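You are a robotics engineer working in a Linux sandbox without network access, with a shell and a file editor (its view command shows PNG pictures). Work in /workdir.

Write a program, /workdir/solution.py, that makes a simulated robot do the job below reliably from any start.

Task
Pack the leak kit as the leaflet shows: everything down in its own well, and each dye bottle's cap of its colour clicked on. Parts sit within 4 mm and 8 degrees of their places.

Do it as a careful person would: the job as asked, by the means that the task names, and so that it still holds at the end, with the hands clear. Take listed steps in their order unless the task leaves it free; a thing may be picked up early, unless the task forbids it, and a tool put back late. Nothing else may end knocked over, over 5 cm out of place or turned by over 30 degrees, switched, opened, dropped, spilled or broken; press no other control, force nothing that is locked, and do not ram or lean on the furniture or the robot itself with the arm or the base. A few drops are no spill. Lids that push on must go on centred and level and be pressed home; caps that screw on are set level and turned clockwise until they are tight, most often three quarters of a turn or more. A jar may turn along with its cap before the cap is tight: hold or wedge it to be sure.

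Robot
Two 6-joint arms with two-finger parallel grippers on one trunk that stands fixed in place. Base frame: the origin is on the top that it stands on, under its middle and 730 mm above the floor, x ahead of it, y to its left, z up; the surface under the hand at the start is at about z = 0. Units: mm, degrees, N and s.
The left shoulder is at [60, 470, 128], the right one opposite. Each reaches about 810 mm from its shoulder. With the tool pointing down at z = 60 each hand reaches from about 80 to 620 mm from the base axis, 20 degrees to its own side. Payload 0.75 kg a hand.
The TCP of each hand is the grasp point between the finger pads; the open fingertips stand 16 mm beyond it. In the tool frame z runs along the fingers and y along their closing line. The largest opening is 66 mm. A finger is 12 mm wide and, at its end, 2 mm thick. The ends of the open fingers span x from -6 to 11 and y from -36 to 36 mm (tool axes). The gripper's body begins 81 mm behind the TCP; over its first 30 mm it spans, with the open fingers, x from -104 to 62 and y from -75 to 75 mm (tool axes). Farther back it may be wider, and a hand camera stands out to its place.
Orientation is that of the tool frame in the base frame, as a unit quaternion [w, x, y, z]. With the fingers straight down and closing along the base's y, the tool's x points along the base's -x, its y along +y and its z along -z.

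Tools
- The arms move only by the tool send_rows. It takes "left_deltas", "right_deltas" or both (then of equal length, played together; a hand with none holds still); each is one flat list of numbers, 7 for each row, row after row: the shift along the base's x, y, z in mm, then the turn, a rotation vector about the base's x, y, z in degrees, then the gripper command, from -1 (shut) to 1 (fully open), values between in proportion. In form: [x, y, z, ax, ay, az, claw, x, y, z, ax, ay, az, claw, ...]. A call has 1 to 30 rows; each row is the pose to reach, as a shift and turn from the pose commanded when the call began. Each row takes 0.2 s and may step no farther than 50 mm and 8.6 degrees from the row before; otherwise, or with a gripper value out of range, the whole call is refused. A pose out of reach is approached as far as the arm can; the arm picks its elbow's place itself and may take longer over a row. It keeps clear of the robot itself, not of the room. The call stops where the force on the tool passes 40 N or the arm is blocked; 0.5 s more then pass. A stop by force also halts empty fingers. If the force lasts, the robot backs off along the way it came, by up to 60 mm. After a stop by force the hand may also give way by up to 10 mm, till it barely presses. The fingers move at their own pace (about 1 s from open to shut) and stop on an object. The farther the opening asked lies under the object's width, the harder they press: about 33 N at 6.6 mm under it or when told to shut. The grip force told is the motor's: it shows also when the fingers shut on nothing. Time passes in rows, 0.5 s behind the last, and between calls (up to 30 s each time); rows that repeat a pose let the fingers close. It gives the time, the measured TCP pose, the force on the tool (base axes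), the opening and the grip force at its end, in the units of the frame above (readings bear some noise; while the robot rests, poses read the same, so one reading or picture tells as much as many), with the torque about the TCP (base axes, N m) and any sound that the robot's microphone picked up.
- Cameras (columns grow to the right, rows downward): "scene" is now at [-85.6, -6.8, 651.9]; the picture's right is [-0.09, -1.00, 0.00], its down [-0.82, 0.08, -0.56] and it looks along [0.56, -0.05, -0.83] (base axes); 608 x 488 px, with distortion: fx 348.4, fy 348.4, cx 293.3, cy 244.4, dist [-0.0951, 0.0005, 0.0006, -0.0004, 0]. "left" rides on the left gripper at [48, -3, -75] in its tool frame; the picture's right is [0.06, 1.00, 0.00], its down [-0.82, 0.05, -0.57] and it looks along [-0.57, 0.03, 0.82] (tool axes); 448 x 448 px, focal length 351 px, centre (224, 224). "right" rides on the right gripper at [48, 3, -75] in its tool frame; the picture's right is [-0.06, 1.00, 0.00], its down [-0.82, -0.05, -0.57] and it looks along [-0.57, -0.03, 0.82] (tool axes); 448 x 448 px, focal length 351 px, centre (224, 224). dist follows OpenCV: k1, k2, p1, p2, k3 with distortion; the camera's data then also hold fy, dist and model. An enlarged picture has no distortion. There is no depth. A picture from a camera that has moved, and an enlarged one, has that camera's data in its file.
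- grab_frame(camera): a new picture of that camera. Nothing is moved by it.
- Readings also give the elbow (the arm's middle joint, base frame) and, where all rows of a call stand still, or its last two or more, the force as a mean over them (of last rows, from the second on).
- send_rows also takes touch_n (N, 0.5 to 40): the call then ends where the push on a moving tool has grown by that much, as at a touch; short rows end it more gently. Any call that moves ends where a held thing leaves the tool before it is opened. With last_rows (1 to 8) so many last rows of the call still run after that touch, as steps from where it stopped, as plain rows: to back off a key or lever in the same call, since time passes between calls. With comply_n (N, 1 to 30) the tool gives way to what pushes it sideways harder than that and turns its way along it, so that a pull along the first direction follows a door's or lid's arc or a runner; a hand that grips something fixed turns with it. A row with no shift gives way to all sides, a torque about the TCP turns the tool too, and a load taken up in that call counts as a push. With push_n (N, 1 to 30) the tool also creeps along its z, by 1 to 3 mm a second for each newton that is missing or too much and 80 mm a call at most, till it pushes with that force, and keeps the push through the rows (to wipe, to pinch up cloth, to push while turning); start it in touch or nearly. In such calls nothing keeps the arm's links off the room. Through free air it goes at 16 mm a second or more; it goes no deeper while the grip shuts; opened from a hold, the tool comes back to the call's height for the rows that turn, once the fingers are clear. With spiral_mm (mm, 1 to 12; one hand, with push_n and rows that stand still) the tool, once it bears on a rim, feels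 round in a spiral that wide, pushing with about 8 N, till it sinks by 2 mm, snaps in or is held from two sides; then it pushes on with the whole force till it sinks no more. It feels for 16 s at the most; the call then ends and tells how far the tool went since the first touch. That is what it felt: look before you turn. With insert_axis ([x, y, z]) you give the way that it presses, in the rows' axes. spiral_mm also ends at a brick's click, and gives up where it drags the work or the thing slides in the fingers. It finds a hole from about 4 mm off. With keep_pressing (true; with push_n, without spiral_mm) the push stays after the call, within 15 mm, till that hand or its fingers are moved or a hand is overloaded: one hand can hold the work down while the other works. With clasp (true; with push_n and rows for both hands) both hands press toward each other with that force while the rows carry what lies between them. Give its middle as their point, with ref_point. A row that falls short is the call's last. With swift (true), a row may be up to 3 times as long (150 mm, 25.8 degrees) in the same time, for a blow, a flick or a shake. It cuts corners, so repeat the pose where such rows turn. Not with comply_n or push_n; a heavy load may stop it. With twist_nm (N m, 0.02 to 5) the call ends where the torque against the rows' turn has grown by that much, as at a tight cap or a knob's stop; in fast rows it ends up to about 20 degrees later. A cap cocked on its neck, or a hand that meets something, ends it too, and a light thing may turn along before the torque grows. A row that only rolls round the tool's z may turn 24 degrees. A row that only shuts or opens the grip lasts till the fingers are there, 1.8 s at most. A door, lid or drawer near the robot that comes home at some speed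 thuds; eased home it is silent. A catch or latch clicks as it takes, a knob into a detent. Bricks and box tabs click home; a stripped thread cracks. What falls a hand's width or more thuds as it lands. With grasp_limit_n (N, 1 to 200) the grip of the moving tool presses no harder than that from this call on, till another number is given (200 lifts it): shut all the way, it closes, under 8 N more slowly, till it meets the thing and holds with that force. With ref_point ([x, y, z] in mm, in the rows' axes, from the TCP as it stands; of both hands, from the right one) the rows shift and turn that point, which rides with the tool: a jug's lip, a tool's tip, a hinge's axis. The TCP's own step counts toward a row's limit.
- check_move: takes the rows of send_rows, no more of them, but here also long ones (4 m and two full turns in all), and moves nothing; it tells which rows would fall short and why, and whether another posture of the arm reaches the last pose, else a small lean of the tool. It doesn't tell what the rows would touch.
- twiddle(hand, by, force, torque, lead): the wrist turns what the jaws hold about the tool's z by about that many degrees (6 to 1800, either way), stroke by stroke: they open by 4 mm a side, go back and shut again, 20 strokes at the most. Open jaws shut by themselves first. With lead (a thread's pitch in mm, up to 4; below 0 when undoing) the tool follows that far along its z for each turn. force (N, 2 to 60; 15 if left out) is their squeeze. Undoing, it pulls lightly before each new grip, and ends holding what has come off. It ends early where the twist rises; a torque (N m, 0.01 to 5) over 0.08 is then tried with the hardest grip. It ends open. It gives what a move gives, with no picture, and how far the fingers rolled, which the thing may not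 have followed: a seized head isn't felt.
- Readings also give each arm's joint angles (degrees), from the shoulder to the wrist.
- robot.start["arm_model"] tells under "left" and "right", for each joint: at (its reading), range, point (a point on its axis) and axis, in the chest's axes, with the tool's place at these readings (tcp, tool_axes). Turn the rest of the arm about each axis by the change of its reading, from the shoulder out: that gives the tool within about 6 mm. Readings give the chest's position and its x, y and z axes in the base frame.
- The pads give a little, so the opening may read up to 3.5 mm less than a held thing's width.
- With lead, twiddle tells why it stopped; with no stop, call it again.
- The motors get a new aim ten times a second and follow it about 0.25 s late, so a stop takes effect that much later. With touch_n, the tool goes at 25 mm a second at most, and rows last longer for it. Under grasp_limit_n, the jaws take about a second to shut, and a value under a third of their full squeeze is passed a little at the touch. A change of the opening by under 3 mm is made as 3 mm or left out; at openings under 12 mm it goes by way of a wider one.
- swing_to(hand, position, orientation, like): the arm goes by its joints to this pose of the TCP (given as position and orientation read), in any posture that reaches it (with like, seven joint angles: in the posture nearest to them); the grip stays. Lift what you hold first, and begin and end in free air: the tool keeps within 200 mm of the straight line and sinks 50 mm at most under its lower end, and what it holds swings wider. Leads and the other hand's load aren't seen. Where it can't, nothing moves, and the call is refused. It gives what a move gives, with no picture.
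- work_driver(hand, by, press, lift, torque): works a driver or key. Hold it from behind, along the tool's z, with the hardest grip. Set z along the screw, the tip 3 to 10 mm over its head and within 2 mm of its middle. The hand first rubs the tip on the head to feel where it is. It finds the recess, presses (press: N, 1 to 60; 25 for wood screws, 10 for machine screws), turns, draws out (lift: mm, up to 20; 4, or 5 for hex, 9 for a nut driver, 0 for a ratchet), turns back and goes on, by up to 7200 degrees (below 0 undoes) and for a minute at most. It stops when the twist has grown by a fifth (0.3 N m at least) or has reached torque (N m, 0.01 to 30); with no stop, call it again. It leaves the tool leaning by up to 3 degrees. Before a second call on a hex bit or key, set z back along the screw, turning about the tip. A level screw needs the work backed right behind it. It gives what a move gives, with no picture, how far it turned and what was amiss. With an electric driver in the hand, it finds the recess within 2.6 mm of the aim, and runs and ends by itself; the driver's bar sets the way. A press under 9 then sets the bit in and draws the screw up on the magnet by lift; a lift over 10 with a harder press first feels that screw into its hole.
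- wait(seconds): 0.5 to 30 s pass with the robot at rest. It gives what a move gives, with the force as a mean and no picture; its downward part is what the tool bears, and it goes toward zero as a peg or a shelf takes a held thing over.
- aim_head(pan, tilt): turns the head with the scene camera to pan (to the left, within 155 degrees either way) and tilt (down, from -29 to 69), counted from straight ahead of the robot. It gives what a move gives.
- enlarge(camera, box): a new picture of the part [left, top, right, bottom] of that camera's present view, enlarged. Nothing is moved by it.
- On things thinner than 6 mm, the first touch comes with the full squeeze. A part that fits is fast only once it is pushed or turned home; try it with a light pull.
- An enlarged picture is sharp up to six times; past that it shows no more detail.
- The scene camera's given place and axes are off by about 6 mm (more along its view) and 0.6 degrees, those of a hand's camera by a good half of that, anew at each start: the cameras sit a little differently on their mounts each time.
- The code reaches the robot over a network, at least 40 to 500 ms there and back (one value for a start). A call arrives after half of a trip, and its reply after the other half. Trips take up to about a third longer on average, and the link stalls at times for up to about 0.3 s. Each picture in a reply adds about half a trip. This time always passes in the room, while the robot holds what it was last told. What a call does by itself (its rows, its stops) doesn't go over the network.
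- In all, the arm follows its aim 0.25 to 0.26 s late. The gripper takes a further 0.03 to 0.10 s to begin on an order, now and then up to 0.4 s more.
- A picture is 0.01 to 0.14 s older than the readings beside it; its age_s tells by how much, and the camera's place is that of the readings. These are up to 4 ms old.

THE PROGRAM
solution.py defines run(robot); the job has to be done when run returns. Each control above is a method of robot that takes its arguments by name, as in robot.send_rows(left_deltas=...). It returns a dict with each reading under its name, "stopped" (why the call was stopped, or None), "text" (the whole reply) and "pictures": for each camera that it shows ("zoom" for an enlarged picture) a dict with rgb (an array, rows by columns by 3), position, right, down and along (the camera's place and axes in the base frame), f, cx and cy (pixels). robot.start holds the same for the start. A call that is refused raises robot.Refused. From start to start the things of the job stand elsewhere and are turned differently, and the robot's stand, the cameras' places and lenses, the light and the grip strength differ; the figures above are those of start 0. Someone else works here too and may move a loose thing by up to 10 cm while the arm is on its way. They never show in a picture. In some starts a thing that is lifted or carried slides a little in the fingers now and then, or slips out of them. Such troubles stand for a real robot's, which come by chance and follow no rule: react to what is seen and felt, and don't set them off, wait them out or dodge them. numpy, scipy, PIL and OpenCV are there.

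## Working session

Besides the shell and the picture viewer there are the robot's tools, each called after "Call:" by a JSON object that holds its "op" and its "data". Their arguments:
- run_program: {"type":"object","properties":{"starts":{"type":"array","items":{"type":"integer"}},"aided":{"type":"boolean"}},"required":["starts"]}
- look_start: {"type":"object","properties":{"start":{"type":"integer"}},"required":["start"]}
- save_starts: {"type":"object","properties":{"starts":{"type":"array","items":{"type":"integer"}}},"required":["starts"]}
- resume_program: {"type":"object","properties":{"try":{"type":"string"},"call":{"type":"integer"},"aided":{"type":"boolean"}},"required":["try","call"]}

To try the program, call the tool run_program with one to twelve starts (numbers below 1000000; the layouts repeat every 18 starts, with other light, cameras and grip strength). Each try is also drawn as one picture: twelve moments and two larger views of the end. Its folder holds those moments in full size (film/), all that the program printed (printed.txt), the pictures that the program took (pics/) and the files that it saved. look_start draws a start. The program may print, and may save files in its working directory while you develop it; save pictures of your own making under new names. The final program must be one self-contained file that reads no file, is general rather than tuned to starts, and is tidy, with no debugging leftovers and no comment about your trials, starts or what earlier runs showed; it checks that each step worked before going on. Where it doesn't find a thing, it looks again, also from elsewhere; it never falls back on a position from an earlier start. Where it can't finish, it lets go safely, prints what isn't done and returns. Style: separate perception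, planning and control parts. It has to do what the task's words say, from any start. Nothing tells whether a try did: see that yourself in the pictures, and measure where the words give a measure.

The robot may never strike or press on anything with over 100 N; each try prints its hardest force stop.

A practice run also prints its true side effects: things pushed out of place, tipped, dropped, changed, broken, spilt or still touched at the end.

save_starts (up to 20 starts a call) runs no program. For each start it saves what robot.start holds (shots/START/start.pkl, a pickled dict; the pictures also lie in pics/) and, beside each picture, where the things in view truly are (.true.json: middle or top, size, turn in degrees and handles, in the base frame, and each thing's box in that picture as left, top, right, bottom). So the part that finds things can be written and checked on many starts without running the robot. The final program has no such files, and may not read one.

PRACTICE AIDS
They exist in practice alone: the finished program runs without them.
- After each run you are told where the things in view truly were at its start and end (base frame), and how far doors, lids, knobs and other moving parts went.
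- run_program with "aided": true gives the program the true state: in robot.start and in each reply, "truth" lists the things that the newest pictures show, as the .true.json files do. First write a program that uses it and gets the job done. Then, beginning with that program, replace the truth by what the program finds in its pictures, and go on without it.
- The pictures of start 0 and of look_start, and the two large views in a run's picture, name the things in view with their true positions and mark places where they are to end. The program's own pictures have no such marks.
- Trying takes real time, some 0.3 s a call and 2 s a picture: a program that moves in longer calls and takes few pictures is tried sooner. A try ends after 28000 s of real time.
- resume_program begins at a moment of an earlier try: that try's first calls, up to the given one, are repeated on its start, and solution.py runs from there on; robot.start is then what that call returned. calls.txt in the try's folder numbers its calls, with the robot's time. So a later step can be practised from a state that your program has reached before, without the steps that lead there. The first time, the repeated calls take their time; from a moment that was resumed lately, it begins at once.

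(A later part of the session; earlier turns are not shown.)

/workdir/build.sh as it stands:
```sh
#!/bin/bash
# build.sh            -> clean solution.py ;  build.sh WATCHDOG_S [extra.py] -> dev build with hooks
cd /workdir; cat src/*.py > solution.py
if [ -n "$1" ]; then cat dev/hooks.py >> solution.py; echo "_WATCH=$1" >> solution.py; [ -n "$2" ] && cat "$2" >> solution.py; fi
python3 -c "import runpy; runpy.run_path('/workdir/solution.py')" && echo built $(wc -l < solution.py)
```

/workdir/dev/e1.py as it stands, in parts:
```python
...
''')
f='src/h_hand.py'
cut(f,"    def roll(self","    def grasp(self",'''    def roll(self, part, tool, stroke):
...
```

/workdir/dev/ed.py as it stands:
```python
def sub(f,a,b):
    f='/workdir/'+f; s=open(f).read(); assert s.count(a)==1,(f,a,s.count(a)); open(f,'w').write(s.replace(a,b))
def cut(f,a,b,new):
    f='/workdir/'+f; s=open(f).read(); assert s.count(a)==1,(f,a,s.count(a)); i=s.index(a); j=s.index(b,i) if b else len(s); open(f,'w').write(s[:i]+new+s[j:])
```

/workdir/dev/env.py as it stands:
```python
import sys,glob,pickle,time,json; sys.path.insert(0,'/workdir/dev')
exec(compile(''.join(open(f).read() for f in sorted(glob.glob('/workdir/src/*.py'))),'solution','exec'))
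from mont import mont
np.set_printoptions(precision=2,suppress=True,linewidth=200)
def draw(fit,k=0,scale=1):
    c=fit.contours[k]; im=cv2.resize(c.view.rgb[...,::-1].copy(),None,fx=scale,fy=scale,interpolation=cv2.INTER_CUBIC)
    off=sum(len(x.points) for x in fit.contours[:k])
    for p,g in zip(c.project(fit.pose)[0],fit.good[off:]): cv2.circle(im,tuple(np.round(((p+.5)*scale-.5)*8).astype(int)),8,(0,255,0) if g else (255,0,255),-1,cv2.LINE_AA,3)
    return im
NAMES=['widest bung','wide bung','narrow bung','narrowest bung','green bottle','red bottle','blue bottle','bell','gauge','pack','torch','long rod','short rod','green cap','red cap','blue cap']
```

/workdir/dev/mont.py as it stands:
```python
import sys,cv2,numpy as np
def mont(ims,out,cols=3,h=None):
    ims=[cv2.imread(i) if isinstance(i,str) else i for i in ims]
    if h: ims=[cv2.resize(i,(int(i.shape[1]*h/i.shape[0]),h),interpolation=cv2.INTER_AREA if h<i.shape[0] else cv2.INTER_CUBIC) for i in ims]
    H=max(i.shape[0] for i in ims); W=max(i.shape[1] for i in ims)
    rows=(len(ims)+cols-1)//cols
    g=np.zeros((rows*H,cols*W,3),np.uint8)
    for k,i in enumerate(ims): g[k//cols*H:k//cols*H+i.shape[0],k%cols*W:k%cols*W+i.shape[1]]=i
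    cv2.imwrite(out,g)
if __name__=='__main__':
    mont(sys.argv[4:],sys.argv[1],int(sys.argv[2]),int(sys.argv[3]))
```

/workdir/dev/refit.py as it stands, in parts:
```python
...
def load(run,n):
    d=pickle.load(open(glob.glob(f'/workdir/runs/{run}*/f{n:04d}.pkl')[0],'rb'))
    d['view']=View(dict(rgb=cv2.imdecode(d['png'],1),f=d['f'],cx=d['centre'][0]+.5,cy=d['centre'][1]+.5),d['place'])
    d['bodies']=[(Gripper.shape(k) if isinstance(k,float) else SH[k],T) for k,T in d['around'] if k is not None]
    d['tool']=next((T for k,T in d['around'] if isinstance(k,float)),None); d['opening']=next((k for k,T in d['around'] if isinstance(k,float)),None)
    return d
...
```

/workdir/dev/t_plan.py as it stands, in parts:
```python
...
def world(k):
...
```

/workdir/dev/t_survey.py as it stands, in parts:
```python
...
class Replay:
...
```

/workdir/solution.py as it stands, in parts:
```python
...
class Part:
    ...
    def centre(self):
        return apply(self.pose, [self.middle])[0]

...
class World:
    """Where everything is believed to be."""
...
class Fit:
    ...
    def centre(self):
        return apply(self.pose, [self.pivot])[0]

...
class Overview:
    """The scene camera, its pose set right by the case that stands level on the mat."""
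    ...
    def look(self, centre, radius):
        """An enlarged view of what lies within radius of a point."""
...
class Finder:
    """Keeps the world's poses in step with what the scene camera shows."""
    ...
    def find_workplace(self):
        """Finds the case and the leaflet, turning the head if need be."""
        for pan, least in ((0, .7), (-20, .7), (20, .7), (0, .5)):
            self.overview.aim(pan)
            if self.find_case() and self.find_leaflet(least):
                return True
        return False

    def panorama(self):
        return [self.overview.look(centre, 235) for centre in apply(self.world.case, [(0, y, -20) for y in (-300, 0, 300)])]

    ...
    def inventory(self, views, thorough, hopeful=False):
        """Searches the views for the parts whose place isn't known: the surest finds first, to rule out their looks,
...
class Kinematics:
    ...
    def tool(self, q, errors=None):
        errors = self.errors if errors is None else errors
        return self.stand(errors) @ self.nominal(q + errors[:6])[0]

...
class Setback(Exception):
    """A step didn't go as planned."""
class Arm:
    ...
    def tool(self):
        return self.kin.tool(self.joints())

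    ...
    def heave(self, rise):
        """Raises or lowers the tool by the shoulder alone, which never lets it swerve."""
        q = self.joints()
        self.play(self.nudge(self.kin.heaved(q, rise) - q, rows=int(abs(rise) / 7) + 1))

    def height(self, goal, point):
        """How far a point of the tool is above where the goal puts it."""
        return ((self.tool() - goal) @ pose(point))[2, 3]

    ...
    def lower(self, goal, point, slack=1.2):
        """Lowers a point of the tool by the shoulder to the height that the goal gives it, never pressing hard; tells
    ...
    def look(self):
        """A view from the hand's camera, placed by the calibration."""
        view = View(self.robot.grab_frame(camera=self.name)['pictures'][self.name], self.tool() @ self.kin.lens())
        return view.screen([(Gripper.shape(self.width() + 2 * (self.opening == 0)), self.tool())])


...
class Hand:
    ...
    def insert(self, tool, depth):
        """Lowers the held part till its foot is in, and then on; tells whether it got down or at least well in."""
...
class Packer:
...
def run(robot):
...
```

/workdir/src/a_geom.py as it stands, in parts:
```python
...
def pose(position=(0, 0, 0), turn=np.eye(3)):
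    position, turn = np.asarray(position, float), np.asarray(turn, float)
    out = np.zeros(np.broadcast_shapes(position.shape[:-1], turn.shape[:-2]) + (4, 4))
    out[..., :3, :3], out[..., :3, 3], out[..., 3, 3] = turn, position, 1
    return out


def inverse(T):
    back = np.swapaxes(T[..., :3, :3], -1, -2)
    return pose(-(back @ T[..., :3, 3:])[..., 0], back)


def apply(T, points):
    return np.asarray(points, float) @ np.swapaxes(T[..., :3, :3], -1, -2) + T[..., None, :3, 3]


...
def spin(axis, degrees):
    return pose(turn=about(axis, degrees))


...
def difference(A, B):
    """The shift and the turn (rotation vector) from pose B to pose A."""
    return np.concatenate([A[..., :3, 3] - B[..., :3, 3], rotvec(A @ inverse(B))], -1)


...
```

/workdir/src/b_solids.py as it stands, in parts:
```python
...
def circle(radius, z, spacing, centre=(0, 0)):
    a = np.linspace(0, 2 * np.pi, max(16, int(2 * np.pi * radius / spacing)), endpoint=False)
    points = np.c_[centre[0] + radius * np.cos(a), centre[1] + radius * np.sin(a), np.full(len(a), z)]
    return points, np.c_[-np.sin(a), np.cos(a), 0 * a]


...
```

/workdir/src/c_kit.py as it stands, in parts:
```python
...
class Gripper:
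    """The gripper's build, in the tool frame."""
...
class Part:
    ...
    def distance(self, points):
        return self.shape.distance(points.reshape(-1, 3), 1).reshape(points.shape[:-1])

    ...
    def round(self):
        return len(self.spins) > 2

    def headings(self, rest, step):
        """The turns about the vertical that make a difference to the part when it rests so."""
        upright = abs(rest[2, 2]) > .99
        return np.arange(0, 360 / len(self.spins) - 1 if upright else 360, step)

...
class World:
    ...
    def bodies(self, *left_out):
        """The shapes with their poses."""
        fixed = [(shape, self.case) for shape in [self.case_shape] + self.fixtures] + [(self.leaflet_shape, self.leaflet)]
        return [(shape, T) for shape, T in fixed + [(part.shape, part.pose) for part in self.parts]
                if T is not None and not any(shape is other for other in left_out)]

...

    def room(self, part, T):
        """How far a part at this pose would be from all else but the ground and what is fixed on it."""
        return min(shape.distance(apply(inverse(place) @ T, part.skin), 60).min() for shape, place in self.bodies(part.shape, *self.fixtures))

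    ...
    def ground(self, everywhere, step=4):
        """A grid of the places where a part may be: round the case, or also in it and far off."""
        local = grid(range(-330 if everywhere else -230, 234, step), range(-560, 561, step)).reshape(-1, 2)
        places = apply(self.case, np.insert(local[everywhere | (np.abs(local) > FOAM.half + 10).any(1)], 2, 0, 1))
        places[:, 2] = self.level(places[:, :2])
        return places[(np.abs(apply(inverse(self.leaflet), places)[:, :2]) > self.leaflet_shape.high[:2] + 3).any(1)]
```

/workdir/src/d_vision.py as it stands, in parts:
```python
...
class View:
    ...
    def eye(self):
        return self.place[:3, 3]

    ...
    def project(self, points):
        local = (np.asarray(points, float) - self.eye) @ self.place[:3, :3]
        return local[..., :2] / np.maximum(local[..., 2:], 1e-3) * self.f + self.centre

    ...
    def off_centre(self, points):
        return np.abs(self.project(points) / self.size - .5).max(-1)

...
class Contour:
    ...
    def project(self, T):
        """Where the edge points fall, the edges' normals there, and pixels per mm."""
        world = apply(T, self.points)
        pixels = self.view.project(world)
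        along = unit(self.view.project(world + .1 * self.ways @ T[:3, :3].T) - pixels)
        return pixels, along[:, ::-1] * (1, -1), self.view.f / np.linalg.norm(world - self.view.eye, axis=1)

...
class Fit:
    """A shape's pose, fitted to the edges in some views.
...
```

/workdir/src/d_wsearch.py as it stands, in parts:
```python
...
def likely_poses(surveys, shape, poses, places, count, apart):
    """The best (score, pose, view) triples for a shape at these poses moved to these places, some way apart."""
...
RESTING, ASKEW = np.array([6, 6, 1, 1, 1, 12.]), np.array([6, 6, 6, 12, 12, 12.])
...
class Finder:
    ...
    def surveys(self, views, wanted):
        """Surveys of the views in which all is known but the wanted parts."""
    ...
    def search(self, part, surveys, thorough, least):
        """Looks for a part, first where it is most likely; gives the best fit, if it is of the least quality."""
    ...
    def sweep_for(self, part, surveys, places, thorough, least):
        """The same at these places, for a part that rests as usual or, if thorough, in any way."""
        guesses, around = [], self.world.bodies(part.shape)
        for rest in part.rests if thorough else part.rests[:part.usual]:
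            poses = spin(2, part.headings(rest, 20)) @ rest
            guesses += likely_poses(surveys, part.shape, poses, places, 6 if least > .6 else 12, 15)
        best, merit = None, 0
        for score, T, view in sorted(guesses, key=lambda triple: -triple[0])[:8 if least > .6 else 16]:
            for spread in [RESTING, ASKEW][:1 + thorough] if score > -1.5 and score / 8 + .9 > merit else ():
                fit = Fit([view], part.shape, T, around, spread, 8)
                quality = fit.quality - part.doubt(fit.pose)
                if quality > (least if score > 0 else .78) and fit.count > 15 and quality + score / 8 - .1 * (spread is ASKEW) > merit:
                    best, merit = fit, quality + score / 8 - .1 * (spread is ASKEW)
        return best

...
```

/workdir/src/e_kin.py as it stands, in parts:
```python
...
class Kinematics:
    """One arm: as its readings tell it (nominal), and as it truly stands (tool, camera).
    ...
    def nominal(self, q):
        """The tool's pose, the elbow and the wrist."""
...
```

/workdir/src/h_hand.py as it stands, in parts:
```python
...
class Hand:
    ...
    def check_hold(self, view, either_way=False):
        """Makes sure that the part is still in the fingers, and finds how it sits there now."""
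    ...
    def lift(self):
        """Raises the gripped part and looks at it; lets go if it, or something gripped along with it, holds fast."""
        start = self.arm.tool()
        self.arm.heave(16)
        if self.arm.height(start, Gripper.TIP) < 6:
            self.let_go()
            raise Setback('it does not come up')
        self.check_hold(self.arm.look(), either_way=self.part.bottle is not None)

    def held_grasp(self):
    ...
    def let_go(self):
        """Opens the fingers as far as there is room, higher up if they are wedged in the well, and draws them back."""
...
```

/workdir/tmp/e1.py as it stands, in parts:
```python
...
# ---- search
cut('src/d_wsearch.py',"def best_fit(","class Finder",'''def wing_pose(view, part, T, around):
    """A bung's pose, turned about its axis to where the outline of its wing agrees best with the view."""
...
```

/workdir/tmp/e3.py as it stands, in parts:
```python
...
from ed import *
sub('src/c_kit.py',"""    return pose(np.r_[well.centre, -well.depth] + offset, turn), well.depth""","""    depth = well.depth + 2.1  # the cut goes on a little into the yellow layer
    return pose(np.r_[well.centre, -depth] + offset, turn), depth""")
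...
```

```bash
cd /workdir/dev && cat > rise.py <<'E'
from env import *
import re,pickle,glob
st=pickle.load(open('/workdir/shots/0/start.pkl','rb'))
K={n:Kinematics(st['arm_model'][n],np.array(st['chest position']),np.eye(4)) for n in ('left','right')}
out=[]
for f in sorted(glob.glob('/workdir/runs/03[12]*/log.txt')+glob.glob('/workdir/runs/024*/log.txt')):
    M={m['call']:m for m in pickle.load(open(f[:-7]+'moves.pkl','rb'))}
    name=None; L=open(f).readlines()
    for i,l in enumerate(L):
        m=re.search(r'TAKE (\w+(?: \w+)?) (left|right) \[(.*?)\] tilt (\d+) w ([\d.]+)',l)
        if m: name=m[1]; tilt=int(m[4])
        m=re.search(r'#(\d+) +taken True',l)
        if m and name and int(m[1])+1 in M and 'PRESS' not in L[i+1]:
            mv=M[int(m[1])+1]; k=K[mv['h']]; T=k.nominal(mv['q0'])[0]
            d=difference(k.nominal(mv['q'])[0]@pose(Gripper.TIP),T@pose(Gripper.TIP))
            out.append((round(d[2],1),name,tilt,int(np.linalg.norm(T[:2,3]-k.shoulder[:2])),f.split('/')[-2],mv['call'])); name=None
out.sort(); d=np.array([o[0] for o in out]); print(len(d),np.percentile(d,[1,5,25,50,75,95]).round(1))
for o in out[:22]: print(o)
for lo,hi in((0,450),(450,550),(550,650),(650,900)):
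    x=[o[0] for o in out if lo<=o[3]<hi]; print(lo,hi,len(x),np.percentile(x,[2,10,50,90]).round(1))
for n in sorted({o[1] for o in out}): print(n,np.percentile([o[0] for o in out if o[1]==n],[5,50]).round(1),end='; ')
E
python3 rise.py
```

```text
640 [ 9.1 11.7 13.8 15.  15.9 17.5]
(np.float64(0.1), 'torch', 48, 716, '032_start53', 819)
(np.float64(1.8), 'torch', 40, 669, '032_start53', 1383)
(np.float64(7.7), 'gauge', 30, 629, '032_start57', 319)
(np.float64(8.2), 'green bottle', 31, 658, '032_start52', 696)
(np.float64(8.3), 'long rod', 33, 678, '032_start72', 405)
(np.float64(8.8), 'torch', 41, 669, '032_start53', 1489)
(np.float64(9.1), 'long rod', 33, 673, '032_start46', 411)
(np.float64(9.2), 'long rod', 33, 686, '024_start33', 338)
(np.float64(9.2), 'long rod', 41, 711, '024_start34', 508)
(np.float64(9.6), 'torch', 39, 668, '032_start53', 1091)
(np.float64(9.9), 'green bottle', 30, 630, '032_start57', 639)
(np.float64(10.0), 'torch', 18, 647, '032_start52', 580)
(np.float64(10.1), 'red cap', 34, 671, '024_start33', 604)
(np.float64(10.3), 'long rod', 34, 680, '031_start37', 432)
(np.float64(10.4), 'green cap', 45, 734, '031_start40', 858)
(np.float64(10.4), 'long rod', 34, 681, '024_start19', 370)
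(np.float64(10.4), 'long rod', 43, 673, '031_start45', 491)
(np.float64(10.5), 'torch', 50, 716, '032_start57', 493)
(np.float64(10.6), 'widest bung', 30, 625, '031_start50', 82)
(np.float64(10.8), 'bell', 48, 640, '032_start51', 402)
(np.float64(10.8), 'short rod', 44, 695, '031_start49', 477)
(np.float64(10.9), 'bell', 30, 624, '032_start57', 382)
0 450 231 [13.2 13.7 15.1 16.5]
450 550 151 [12.5 13.2 15.1 17. ]
550 650 170 [10.7 12.1 14.8 17.4]
650 900 88 [ 6.5 10.  13.6 17.3]
bell [11.2 14.4]; blue bottle [13.4 15.2]; blue cap [13.2 14.8]; gauge [11.6 14.5]; green bottle [12.1 15.2]; green cap [12.  15.9]; long rod [ 9.2 13.9]; narrow bung [13.3 15.3]; narrowest bung [13.5 15.4]; pack [12.7 15.8]; red bottle [13.9 15.3]; red cap [12.7 15.2]; short rod [11.8 14.9]; torch [ 8.1 13.3]; wide bung [13.6 15.4]; widest bung [11.8 14.3]; 
```

```bash
cd /workdir/dev && python3 - <<'E'
from ed import *
sub('src/h_hand.py','''        start = self.arm.tool()
        self.arm.heave(16)
        if self.arm.height(start, Gripper.TIP) < 6:
            self.let_go()
            raise Setback('it does not come up')
        self.check_hold(self.arm.look(), either_way=self.part.bottle is not None)
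''','''        arm, start = self.arm, self.arm.tool()
        for _ in range(2):
            arm.heave(16)
            if arm.height(start, Gripper.TIP) > 6:
                return self.check_hold(arm.look(), either_way=self.part.bottle is not None)
        arm.lower(start, Gripper.TIP)
        self.let_go()
        raise Setback('it does not come up')
''')
E
cd .. && ./build.sh && diff tmp/sol_034.py solution.py; python3 -m pyflakes solution.py 2>&1 | head -5; cat dev/fake.py | head -30
```

```text
built 2612
581,583c581,583
<     solids = lathe([(plate - 4, 0, ''), (plate - 4, 2.4, 'rubber'), (plate, 2.4, ''), (plate, 5.7, 'yellow'),
<                     (radius, 7.7, 'rubber'), (radius, 22, 'rubber'), (plate, 24, 'rubber'), (plate, 27.3, 'yellow'),
<                     (8.5, 27.3, ''), (8.5, 41, 'yellow'), (4.95, 41, ''), (4.95, 50, 'steel')])
---
>     solids = lathe([(plate - 4, 0, ''), (plate - 4, 1.7, 'yellow'), (plate - 1.7, 1.7, ''), (plate, 3.7, 'yellow'),
>                     (plate, 5.7, 'yellow'), (radius, 7.7, 'rubber'), (radius, 22, 'rubber'), (plate, 24, 'rubber'),
>                     (plate, 27.3, 'yellow'), (8.5, 27.3, ''), (8.5, 41, 'yellow'), (4.95, 41, ''), (4.95, 50, 'steel')])
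585,586c585,589
<     pinches = [pinch(37 * Z, 17, [0], pitches(130), [6]),
<                pinch(18 * Z, 2 * radius, HALF_CIRCLE, pitches(120, 15), [4], 2.5)]
---
>     # Open fingers can pass the rim of a small top plate, and a corner that closed on it would flick the bung over.
>     lowest, tilts = 32 if radius < 20 else 28, np.radians(pitches(130))
>     levels = np.maximum(lowest + 6 * np.cos(tilts) + 5.75 * np.abs(np.sin(tilts)), 37)
>     pinches = [pinch(level * Z, 17, [0], [pitch], [6]) for level, pitch in zip(levels, pitches(130))]
>     pinches.append(pinch(18 * Z, 2 * radius, HALF_CIRCLE, pitches(120, 15), [4], 2.5))
648c651
<     """The parts, in the order of the leaflet's steps."""
---
>     """The parts of each of the leaflet's steps."""
651,653c654,659
<     return [bung('widest bung', 26, 18.75, 18), bung('wide bung', 21, 18.75), bung('narrow bung', 17, 18.75),
<             bung('narrowest bung', 13.5, 15.3), pack(), gauge(), bell(), rod('long rod', 66), rod('short rod', 44), torch,
<             *bottles.values(), *(cap(colour, its_bottle) for colour, its_bottle in bottles.items())]
---
>     return [[bung('widest bung', 26, 18.75, 18), bung('wide bung', 21, 18.75), bung('narrow bung', 17, 18.75),
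>              bung('narrowest bung', 13.5, 15.3)],
>             [pack(), gauge(), bell()],
>             [rod('long rod', 66), rod('short rod', 44), torch],
>             list(bottles.values()),
>             [cap(colour, its_bottle) for colour, its_bottle in bottles.items()]]
660c666,667
<         self.parts = kit()
---
>         self.steps = kit()
>         self.parts = [part for step in self.steps for part in step]
1153,1154c1160,1171
< def best_fit(view, part, guess, around, spread, reach):
<     """Fits a part, with a second guess where the first may well have been far off, and the right way round."""
---
> def nut_cue(fit):
>     """How well a view bears out that a bung lies this way round: by how yellow it is where yellow should show."""
>     view, middle = fit.views[0], apply(fit.pose, [fit.shape.middle])[0]
>     steps = np.linspace(-1, 1, 45) * fit.shape.reach * view.f / np.linalg.norm(middle - view.eye)
>     pixels = view.project(middle) + grid(steps, steps).reshape(-1, 2)
>     _, paint, which = cast([(fit.shape, fit.pose)] + fit.around + view.screens(), view.eye, view.rays(pixels))
>     yellow = (which == 0) & (paint == PAINT['yellow']) & view.shows(pixels)
>     return sample(view.tones, pixels[None, yellow])[..., 1].mean() if yellow.sum() > 10 else 0
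> 
> 
> def twice_fit(view, part, guess, around, spread, reach):
>     """Fits a part, with a second guess where the first may well have been far off."""
1157a1175,1180
>     return fit
> 
> 
> def best_fit(view, part, guess, around, spread, reach):
>     """The same, and the right way round for the parts that look much the same from both ends."""
>     fit = twice_fit(view, part, guess, around, spread, reach)
1159a1183,1185
>     if part.winged and fit.quality > .45 and abs(fit.pose[2, 2]) < .5:
>         other = twice_fit(view, part, fit.pose @ turned(np.eye(4), about(0, 180), 15 * Z), around, spread, 4)
>         fit = other if nut_cue(other) - nut_cue(fit) + .5 * (other.quality - fit.quality) > .08 else fit
2245,2250c2271,2278
<         start = self.arm.tool()
<         self.arm.heave(16)
<         if self.arm.height(start, Gripper.TIP) < 6:
<             self.let_go()
<             raise Setback('it does not come up')
<         self.check_hold(self.arm.look(), either_way=self.part.bottle is not None)
---
>         arm, start = self.arm, self.arm.tool()
>         for _ in range(2):
>             arm.heave(16)
>             if arm.height(start, Gripper.TIP) > 6:
>                 return self.check_hold(arm.look(), either_way=self.part.bottle is not None)
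>         arm.lower(start, Gripper.TIP)
>         self.let_go()
>         raise Setback('it does not come up')
2409c2437
<         self.world, self.moves_left = World(), 80
---
>         self.world, self.moves_left, self.put_off = World(), 80, set()
2557a2586,2591
>     def take_step(self, parts):
>         """Packs the parts of one of the leaflet's steps, and comes back to the troublesome ones before it goes on."""
>         for part in 2 * parts:
>             self.pack(part)
>         self.put_off.update(part for part in parts if not part.packed)
> 
2569,2570c2603,2604
<             for part in parts:
<                 packer.pack(part)
---
>             for step in packer.world.steps:
>                 packer.take_step(step)
2573a2608,2610
>     late = [part.name for part in parts if part.packed and part in packer.put_off]
>     if late:
>         print('Packed later than the leaflet says: ' + ', '.join(late))
python3.13: No module named pyflakes
"""dry run: a robot that follows perfectly, to catch hangs and exceptions before a real run"""
import sys,runpy,pickle,os; sys.path.insert(0,'/workdir/dev')
from base import *
import json
class Fake:
    class Refused(Exception): pass
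    def __init__(s,k):
        s.start=pickle.load(open(f'/workdir/shots/{k}/start.pkl','rb')); s.start['truth']=json.load(open(f'/workdir/shots/{k}/pics/000_scene.true.json'))['things']; s.r=dict(s.start); s.n=0
    def _set(s,h,p,R):
        q=ik(h,p,R,np.delete(np.array(s.r[h+'_joint angles']),2))
        if q is None: print('FAKE: unreachable',h,p); return
        s.r=dict(s.r); s.r[h+'_position']=list(p); s.r[h+'_orientation']=R2q(R); s.r[h+'_joint angles']=list(np.insert(q,2,0))
    def send_rows(s,**k):
        s.n+=1
        for h in SIDE:
            if h+'_deltas' in k:
                D=np.reshape(k[h+'_deltas'],(-1,7)); p,R=np.array(s.r[h+'_position']),q2R(s.r[h+'_orientation'])
                for row in D: s._set(h,p+row[:3],rv(row[3:6])@R)
        return s.r
    def swing_to(s,hand,position,orientation,like=None): s._set(hand,np.array(position),q2R(orientation)); return s.r
    def wait(s,seconds): return s.r
    def aim_head(s,pan,tilt): return s.r
    def grab_frame(s,camera): s.n+=1; return s.r
    def enlarge(s,camera,box): s.n+=1; return dict(s.r,pictures={'zoom':s.r['pictures'][camera]})
os.chdir('/workdir/tmp'); f=Fake(int(sys.argv[1])); runpy.run_path('/workdir/solution.py')['run'](f); print('calls',f.n)
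```

```bash
cd /workdir/dev && cat > t_run.py <<'E'
import sys; sys.path.insert(0,'/workdir')
import solution as S, pickle
class Rob:
    start=pickle.load(open('/workdir/shots/0/start.pkl','rb'))
for hard in ({}, {'narrowest bung':20}, {'narrowest bung':30}, {'gauge':999}):
    order=[]; left=dict(hard)
    def advance(s,p):
        left[p.name]=left.get(p.name,1)-1
        if left[p.name]<=0: p.packed=True; order.append(p.name)
    S.Packer.prepare=lambda s:None; S.Packer.check=lambda s:None; S.Packer.advance=advance
    S.run(Rob()); print('   ',hard,order[:7],order[-1])
E
timeout 200 python3 t_run.py; timeout 350 python3 t_survey.py 035_start115 035_start113 034_start105 034_start108
```

```text
The kit is packed.
    {} ['widest bung', 'wide bung', 'narrow bung', 'narrowest bung', 'pack', 'gauge', 'bell'] green cap
The kit is packed.
    {'narrowest bung': 20} ['widest bung', 'wide bung', 'narrow bung', 'narrowest bung', 'pack', 'gauge', 'bell'] green cap
Packed later than the leaflet says: narrowest bung
The kit is packed.
    {'narrowest bung': 30} ['widest bung', 'wide bung', 'narrow bung', 'pack', 'gauge', 'bell', 'long rod'] narrowest bung
Not packed: gauge
    {'gauge': 999} ['widest bung', 'wide bung', 'narrow bung', 'narrowest bung', 'pack', 'bell', 'long rod'] green cap
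035_start115  8s
035_start113 narrowest bung 20 9s
034_start105  9s
034_start108 bell 18 8s
```

```bash
cd /workdir/dev && cp ../solution.py ../tmp/sol_039.py && cat > t_sv2.py <<'E'
import sys,importlib.util,glob,json,cv2,numpy as np
from t_survey import Replay
def mod(f):
    sp=importlib.util.spec_from_file_location('m',f); m=importlib.util.module_from_spec(sp); sp.loader.exec_module(m); return m
A,B=mod('/workdir/tmp/sol_034.py'),mod('/workdir/tmp/sol_039.py')
for run in sys.argv[1:]:
    res=[]
    for S in (A,B):
        W=S.World(); F=S.Finder(W,S.Overview(Replay(run),lambda:[])); F.find_workplace(); F.inventory(F.panorama(),False,True)
        res.append({p.name:(None if p.pose is None else p.centre()) for p in W.parts})
    print(run,[(n,res[0][n],res[1][n]) for n in res[0] if (res[0][n] is None or res[1][n] is None) or np.linalg.norm(res[0][n]-res[1][n])>2.5],flush=True)
E
timeout 560 python3 t_sv2.py 035_start11{2,3,4,5,6,7} 034_start10{0,1,2,3,4,5,6,7,8,9} 034_start11{0,1}
```

```text
035_start112 []
035_start113 [('narrowest bung', array([ 611.58, -431.73,   37.06]), array([ 624.62, -439.78,   24.98]))]
035_start114 []
035_start115 []
035_start116 []
035_start117 []
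034_start100 []
034_start101 []
034_start102 []
034_start103 []
034_start104 []
034_start105 []
034_start106 []
034_start107 []
034_start108 []
034_start109 []
034_start110 []
034_start111 []
```

```bash
cd /workdir/dev && cat > t_sv3.py <<'E'
import sys
sys.argv=sys.argv[:1]
from t_sv2 import *
from mont import mont
ims=[]
for S in (A,B):
    W=S.World(); F=S.Finder(W,S.Overview(Replay('035_start113'),lambda:[])); F.find_workplace(); V=F.panorama(); F.inventory(V,False,True)
    p=W.parts[3]; v=min(V,key=lambda v:v.off_centre(p.centre()))
    f=S.Fit([v],p.shape,p.pose,W.bodies(p.shape),S.RESTING,2); print(f.quality,f.count,f.expected,S.apply(S.inverse(W.case),[p.centre()]),p.pose[2,2])
    im=cv2.resize(v.rgb[...,::-1],None,fx=6,fy=6,interpolation=cv2.INTER_CUBIC)
    for q,g in zip(f.contours[0].project(f.pose)[0],f.good): cv2.circle(im,tuple(((q+.5)*6).astype(int).tolist()),2,(0,255,0) if g else (255,0,255),-1)
    c=((v.project(p.centre())+.5)*6).astype(int); ims.append(im[max(c[1]-250,0):c[1]+250,max(c[0]-250,0):c[0]+250])
mont(ims,'/workdir/tmp/m.png',2)
E
timeout 300 python3 t_sv3.py
```

```text
0.9290780141843972 262 282 [[ 119.48 -413.24   -4.94]] 0.9999989951530677
0.945273631840796 190 201 [[ 132.45 -421.39  -17.02]] 0.9999998994569592
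```

View /workdir/tmp/m.png

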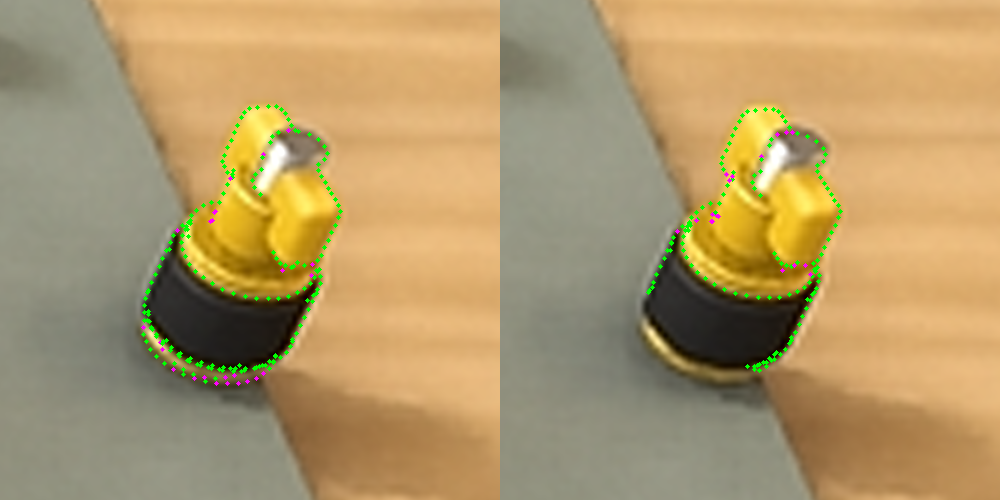

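```bash
cd /workdir/dev && python3 - <<'E'
from ed import *
sub('src/c_kit.py','''    def room(self, part, T):
''','''    def sunk(self, part, T):
        """Whether a part at this pose would reach well into the mat."""
        return self.fixtures[0].distance(apply(inverse(self.case) @ T, part.skin), 1).min() < -4

    def room(self, part, T):
''')
sub('src/d_wsearch.py','''                if quality > (least if score > 0 else .78) and fit.count > 15 and quality + score / 8 - .1 * (spread is ASKEW) > merit:
                    best, merit = fit, quality + score / 8 - .1 * (spread is ASKEW)
''','''                worth = quality + score / 8 - .1 * (spread is ASKEW) - .12 * self.world.sunk(part, fit.pose)
                if quality > (least if score > 0 else .78) and fit.count > 15 and worth > merit:
                    best, merit = fit, worth
''')
E
cd .. && ./build.sh && cp solution.py tmp/sol_039.py && cd dev && timeout 560 python3 t_sv2.py 035_start11{2,3,4,5,6,7} 034_start10{0,1,2,3,4,5,6,7,8,9} 034_start11{0,1}
```

```text
built 2617
035_start112 []
035_start113 [('narrowest bung', array([ 611.58, -431.73,   37.06]), array([ 624.62, -439.78,   24.98]))]
035_start114 []
035_start115 []
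035_start116 []
035_start117 []
034_start100 []
034_start101 []
034_start102 []
034_start103 []
034_start104 []
034_start105 []
034_start106 []
034_start107 []
034_start108 [('bell', array([ 467.32, -483.11,   26.12]), array([ 456.8 , -473.58,   38.18]))]
034_start109 []
034_start110 []
034_start111 [('bell', array([ 694.38, -341.86,   26.28]), array([ 679.14, -335.25,   38.12]))]
```

```bash
cd /workdir/dev && cat > t_sv4.py <<'E'
import sys
sys.argv=sys.argv[:1]
from t_sv2 import *
S=B
W=S.World(); F=S.Finder(W,S.Overview(Replay('035_start113'),lambda:[])); F.find_workplace(); V=F.panorama(); F.inventory(V,False,True)
p=W.parts[3]; p.pose=None
sv=F.surveys(V,[p])
for sc,T,v in S.likely_poses(sv,p.shape,S.spin(2,p.headings(p.rests[0],20))@p.rests[0],W.ground(False),6,15):
    f=S.Fit([v],p.shape,T,W.bodies(p.shape),S.RESTING,8); print('%.2f'%sc,(S.inverse(W.case)@T)[:3,3].round(),'%.2f'%f.quality,(S.inverse(W.case)@f.pose)[:3,3].round(),W.sunk(p,f.pose),W.fixtures[0].distance(S.apply(S.inverse(W.case)@f.pose,p.skin),1).min())
E
timeout 300 python3 t_sv4.py
```

```text
2.86 [ 134. -424.  -42.] 0.92 [ 132. -421.  -42.] False -3.681902176593887
2.63 [ 134. -424.  -42.] 0.95 [ 132. -421.  -42.] False -3.7111390150362666
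2.52 [ 118. -412.  -30.] 0.92 [ 120. -413.  -30.] False 0.04845327149997303
2.51 [ 134. -424.  -42.] 0.81 [ 132. -421.  -42.] False -3.6742676105667442
2.44 [ 118. -412.  -30.] 0.84 [ 120. -413.  -30.] False 0.05576033515259837
2.34 [ 118. -412.  -30.] 0.91 [ 120. -413.  -30.] False 0.01765854968297731
```

```bash
cd /workdir/dev && python3 - <<'E'
from ed import *
sub('src/c_kit.py','part.skin), 1).min() < -4','part.skin), 1).min() < -3')
E
cd .. && ./build.sh && cp solution.py tmp/sol_039.py && cd dev && timeout 560 python3 t_sv2.py 035_start11{2,3,4,5,6,7} 034_start10{0,1,2,3,4,5,6,7,8,9} 034_start11{0,1} | grep -v '\[\]'; cd ..; cmp solution.py <(cat src/*.py)
```

```text
built 2617
034_start102 [('narrowest bung', array([ 347.61, -385.04,   25.02]), array([ 339.61, -377.96,   36.91]))]
034_start108 [('bell', array([ 467.32, -483.11,   26.12]), array([ 456.8 , -473.58,   38.18]))]
034_start111 [('bell', array([ 694.38, -341.86,   26.28]), array([ 679.14, -335.25,   38.12]))]
```

```bash
cd /workdir && python3 - <<'E'
import json,glob
for k,n in ((102%18,'narrowest'),(108%18,'bell'),(111%18,'bell')):
    T=json.load(open(f'shots/{k}/pics/000_scene.true.json'))['things']
    print(k,[(t['name'],t['centre'],t['tilt']) for t in T if n in t['name']])
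E
```

```text
12 [('narrowest drain bung', [346.0, -381.0, 37.0], 0)]
0 [('sniffer bell', [450.0, -478.0, 38.0], 0)]
3 []
```

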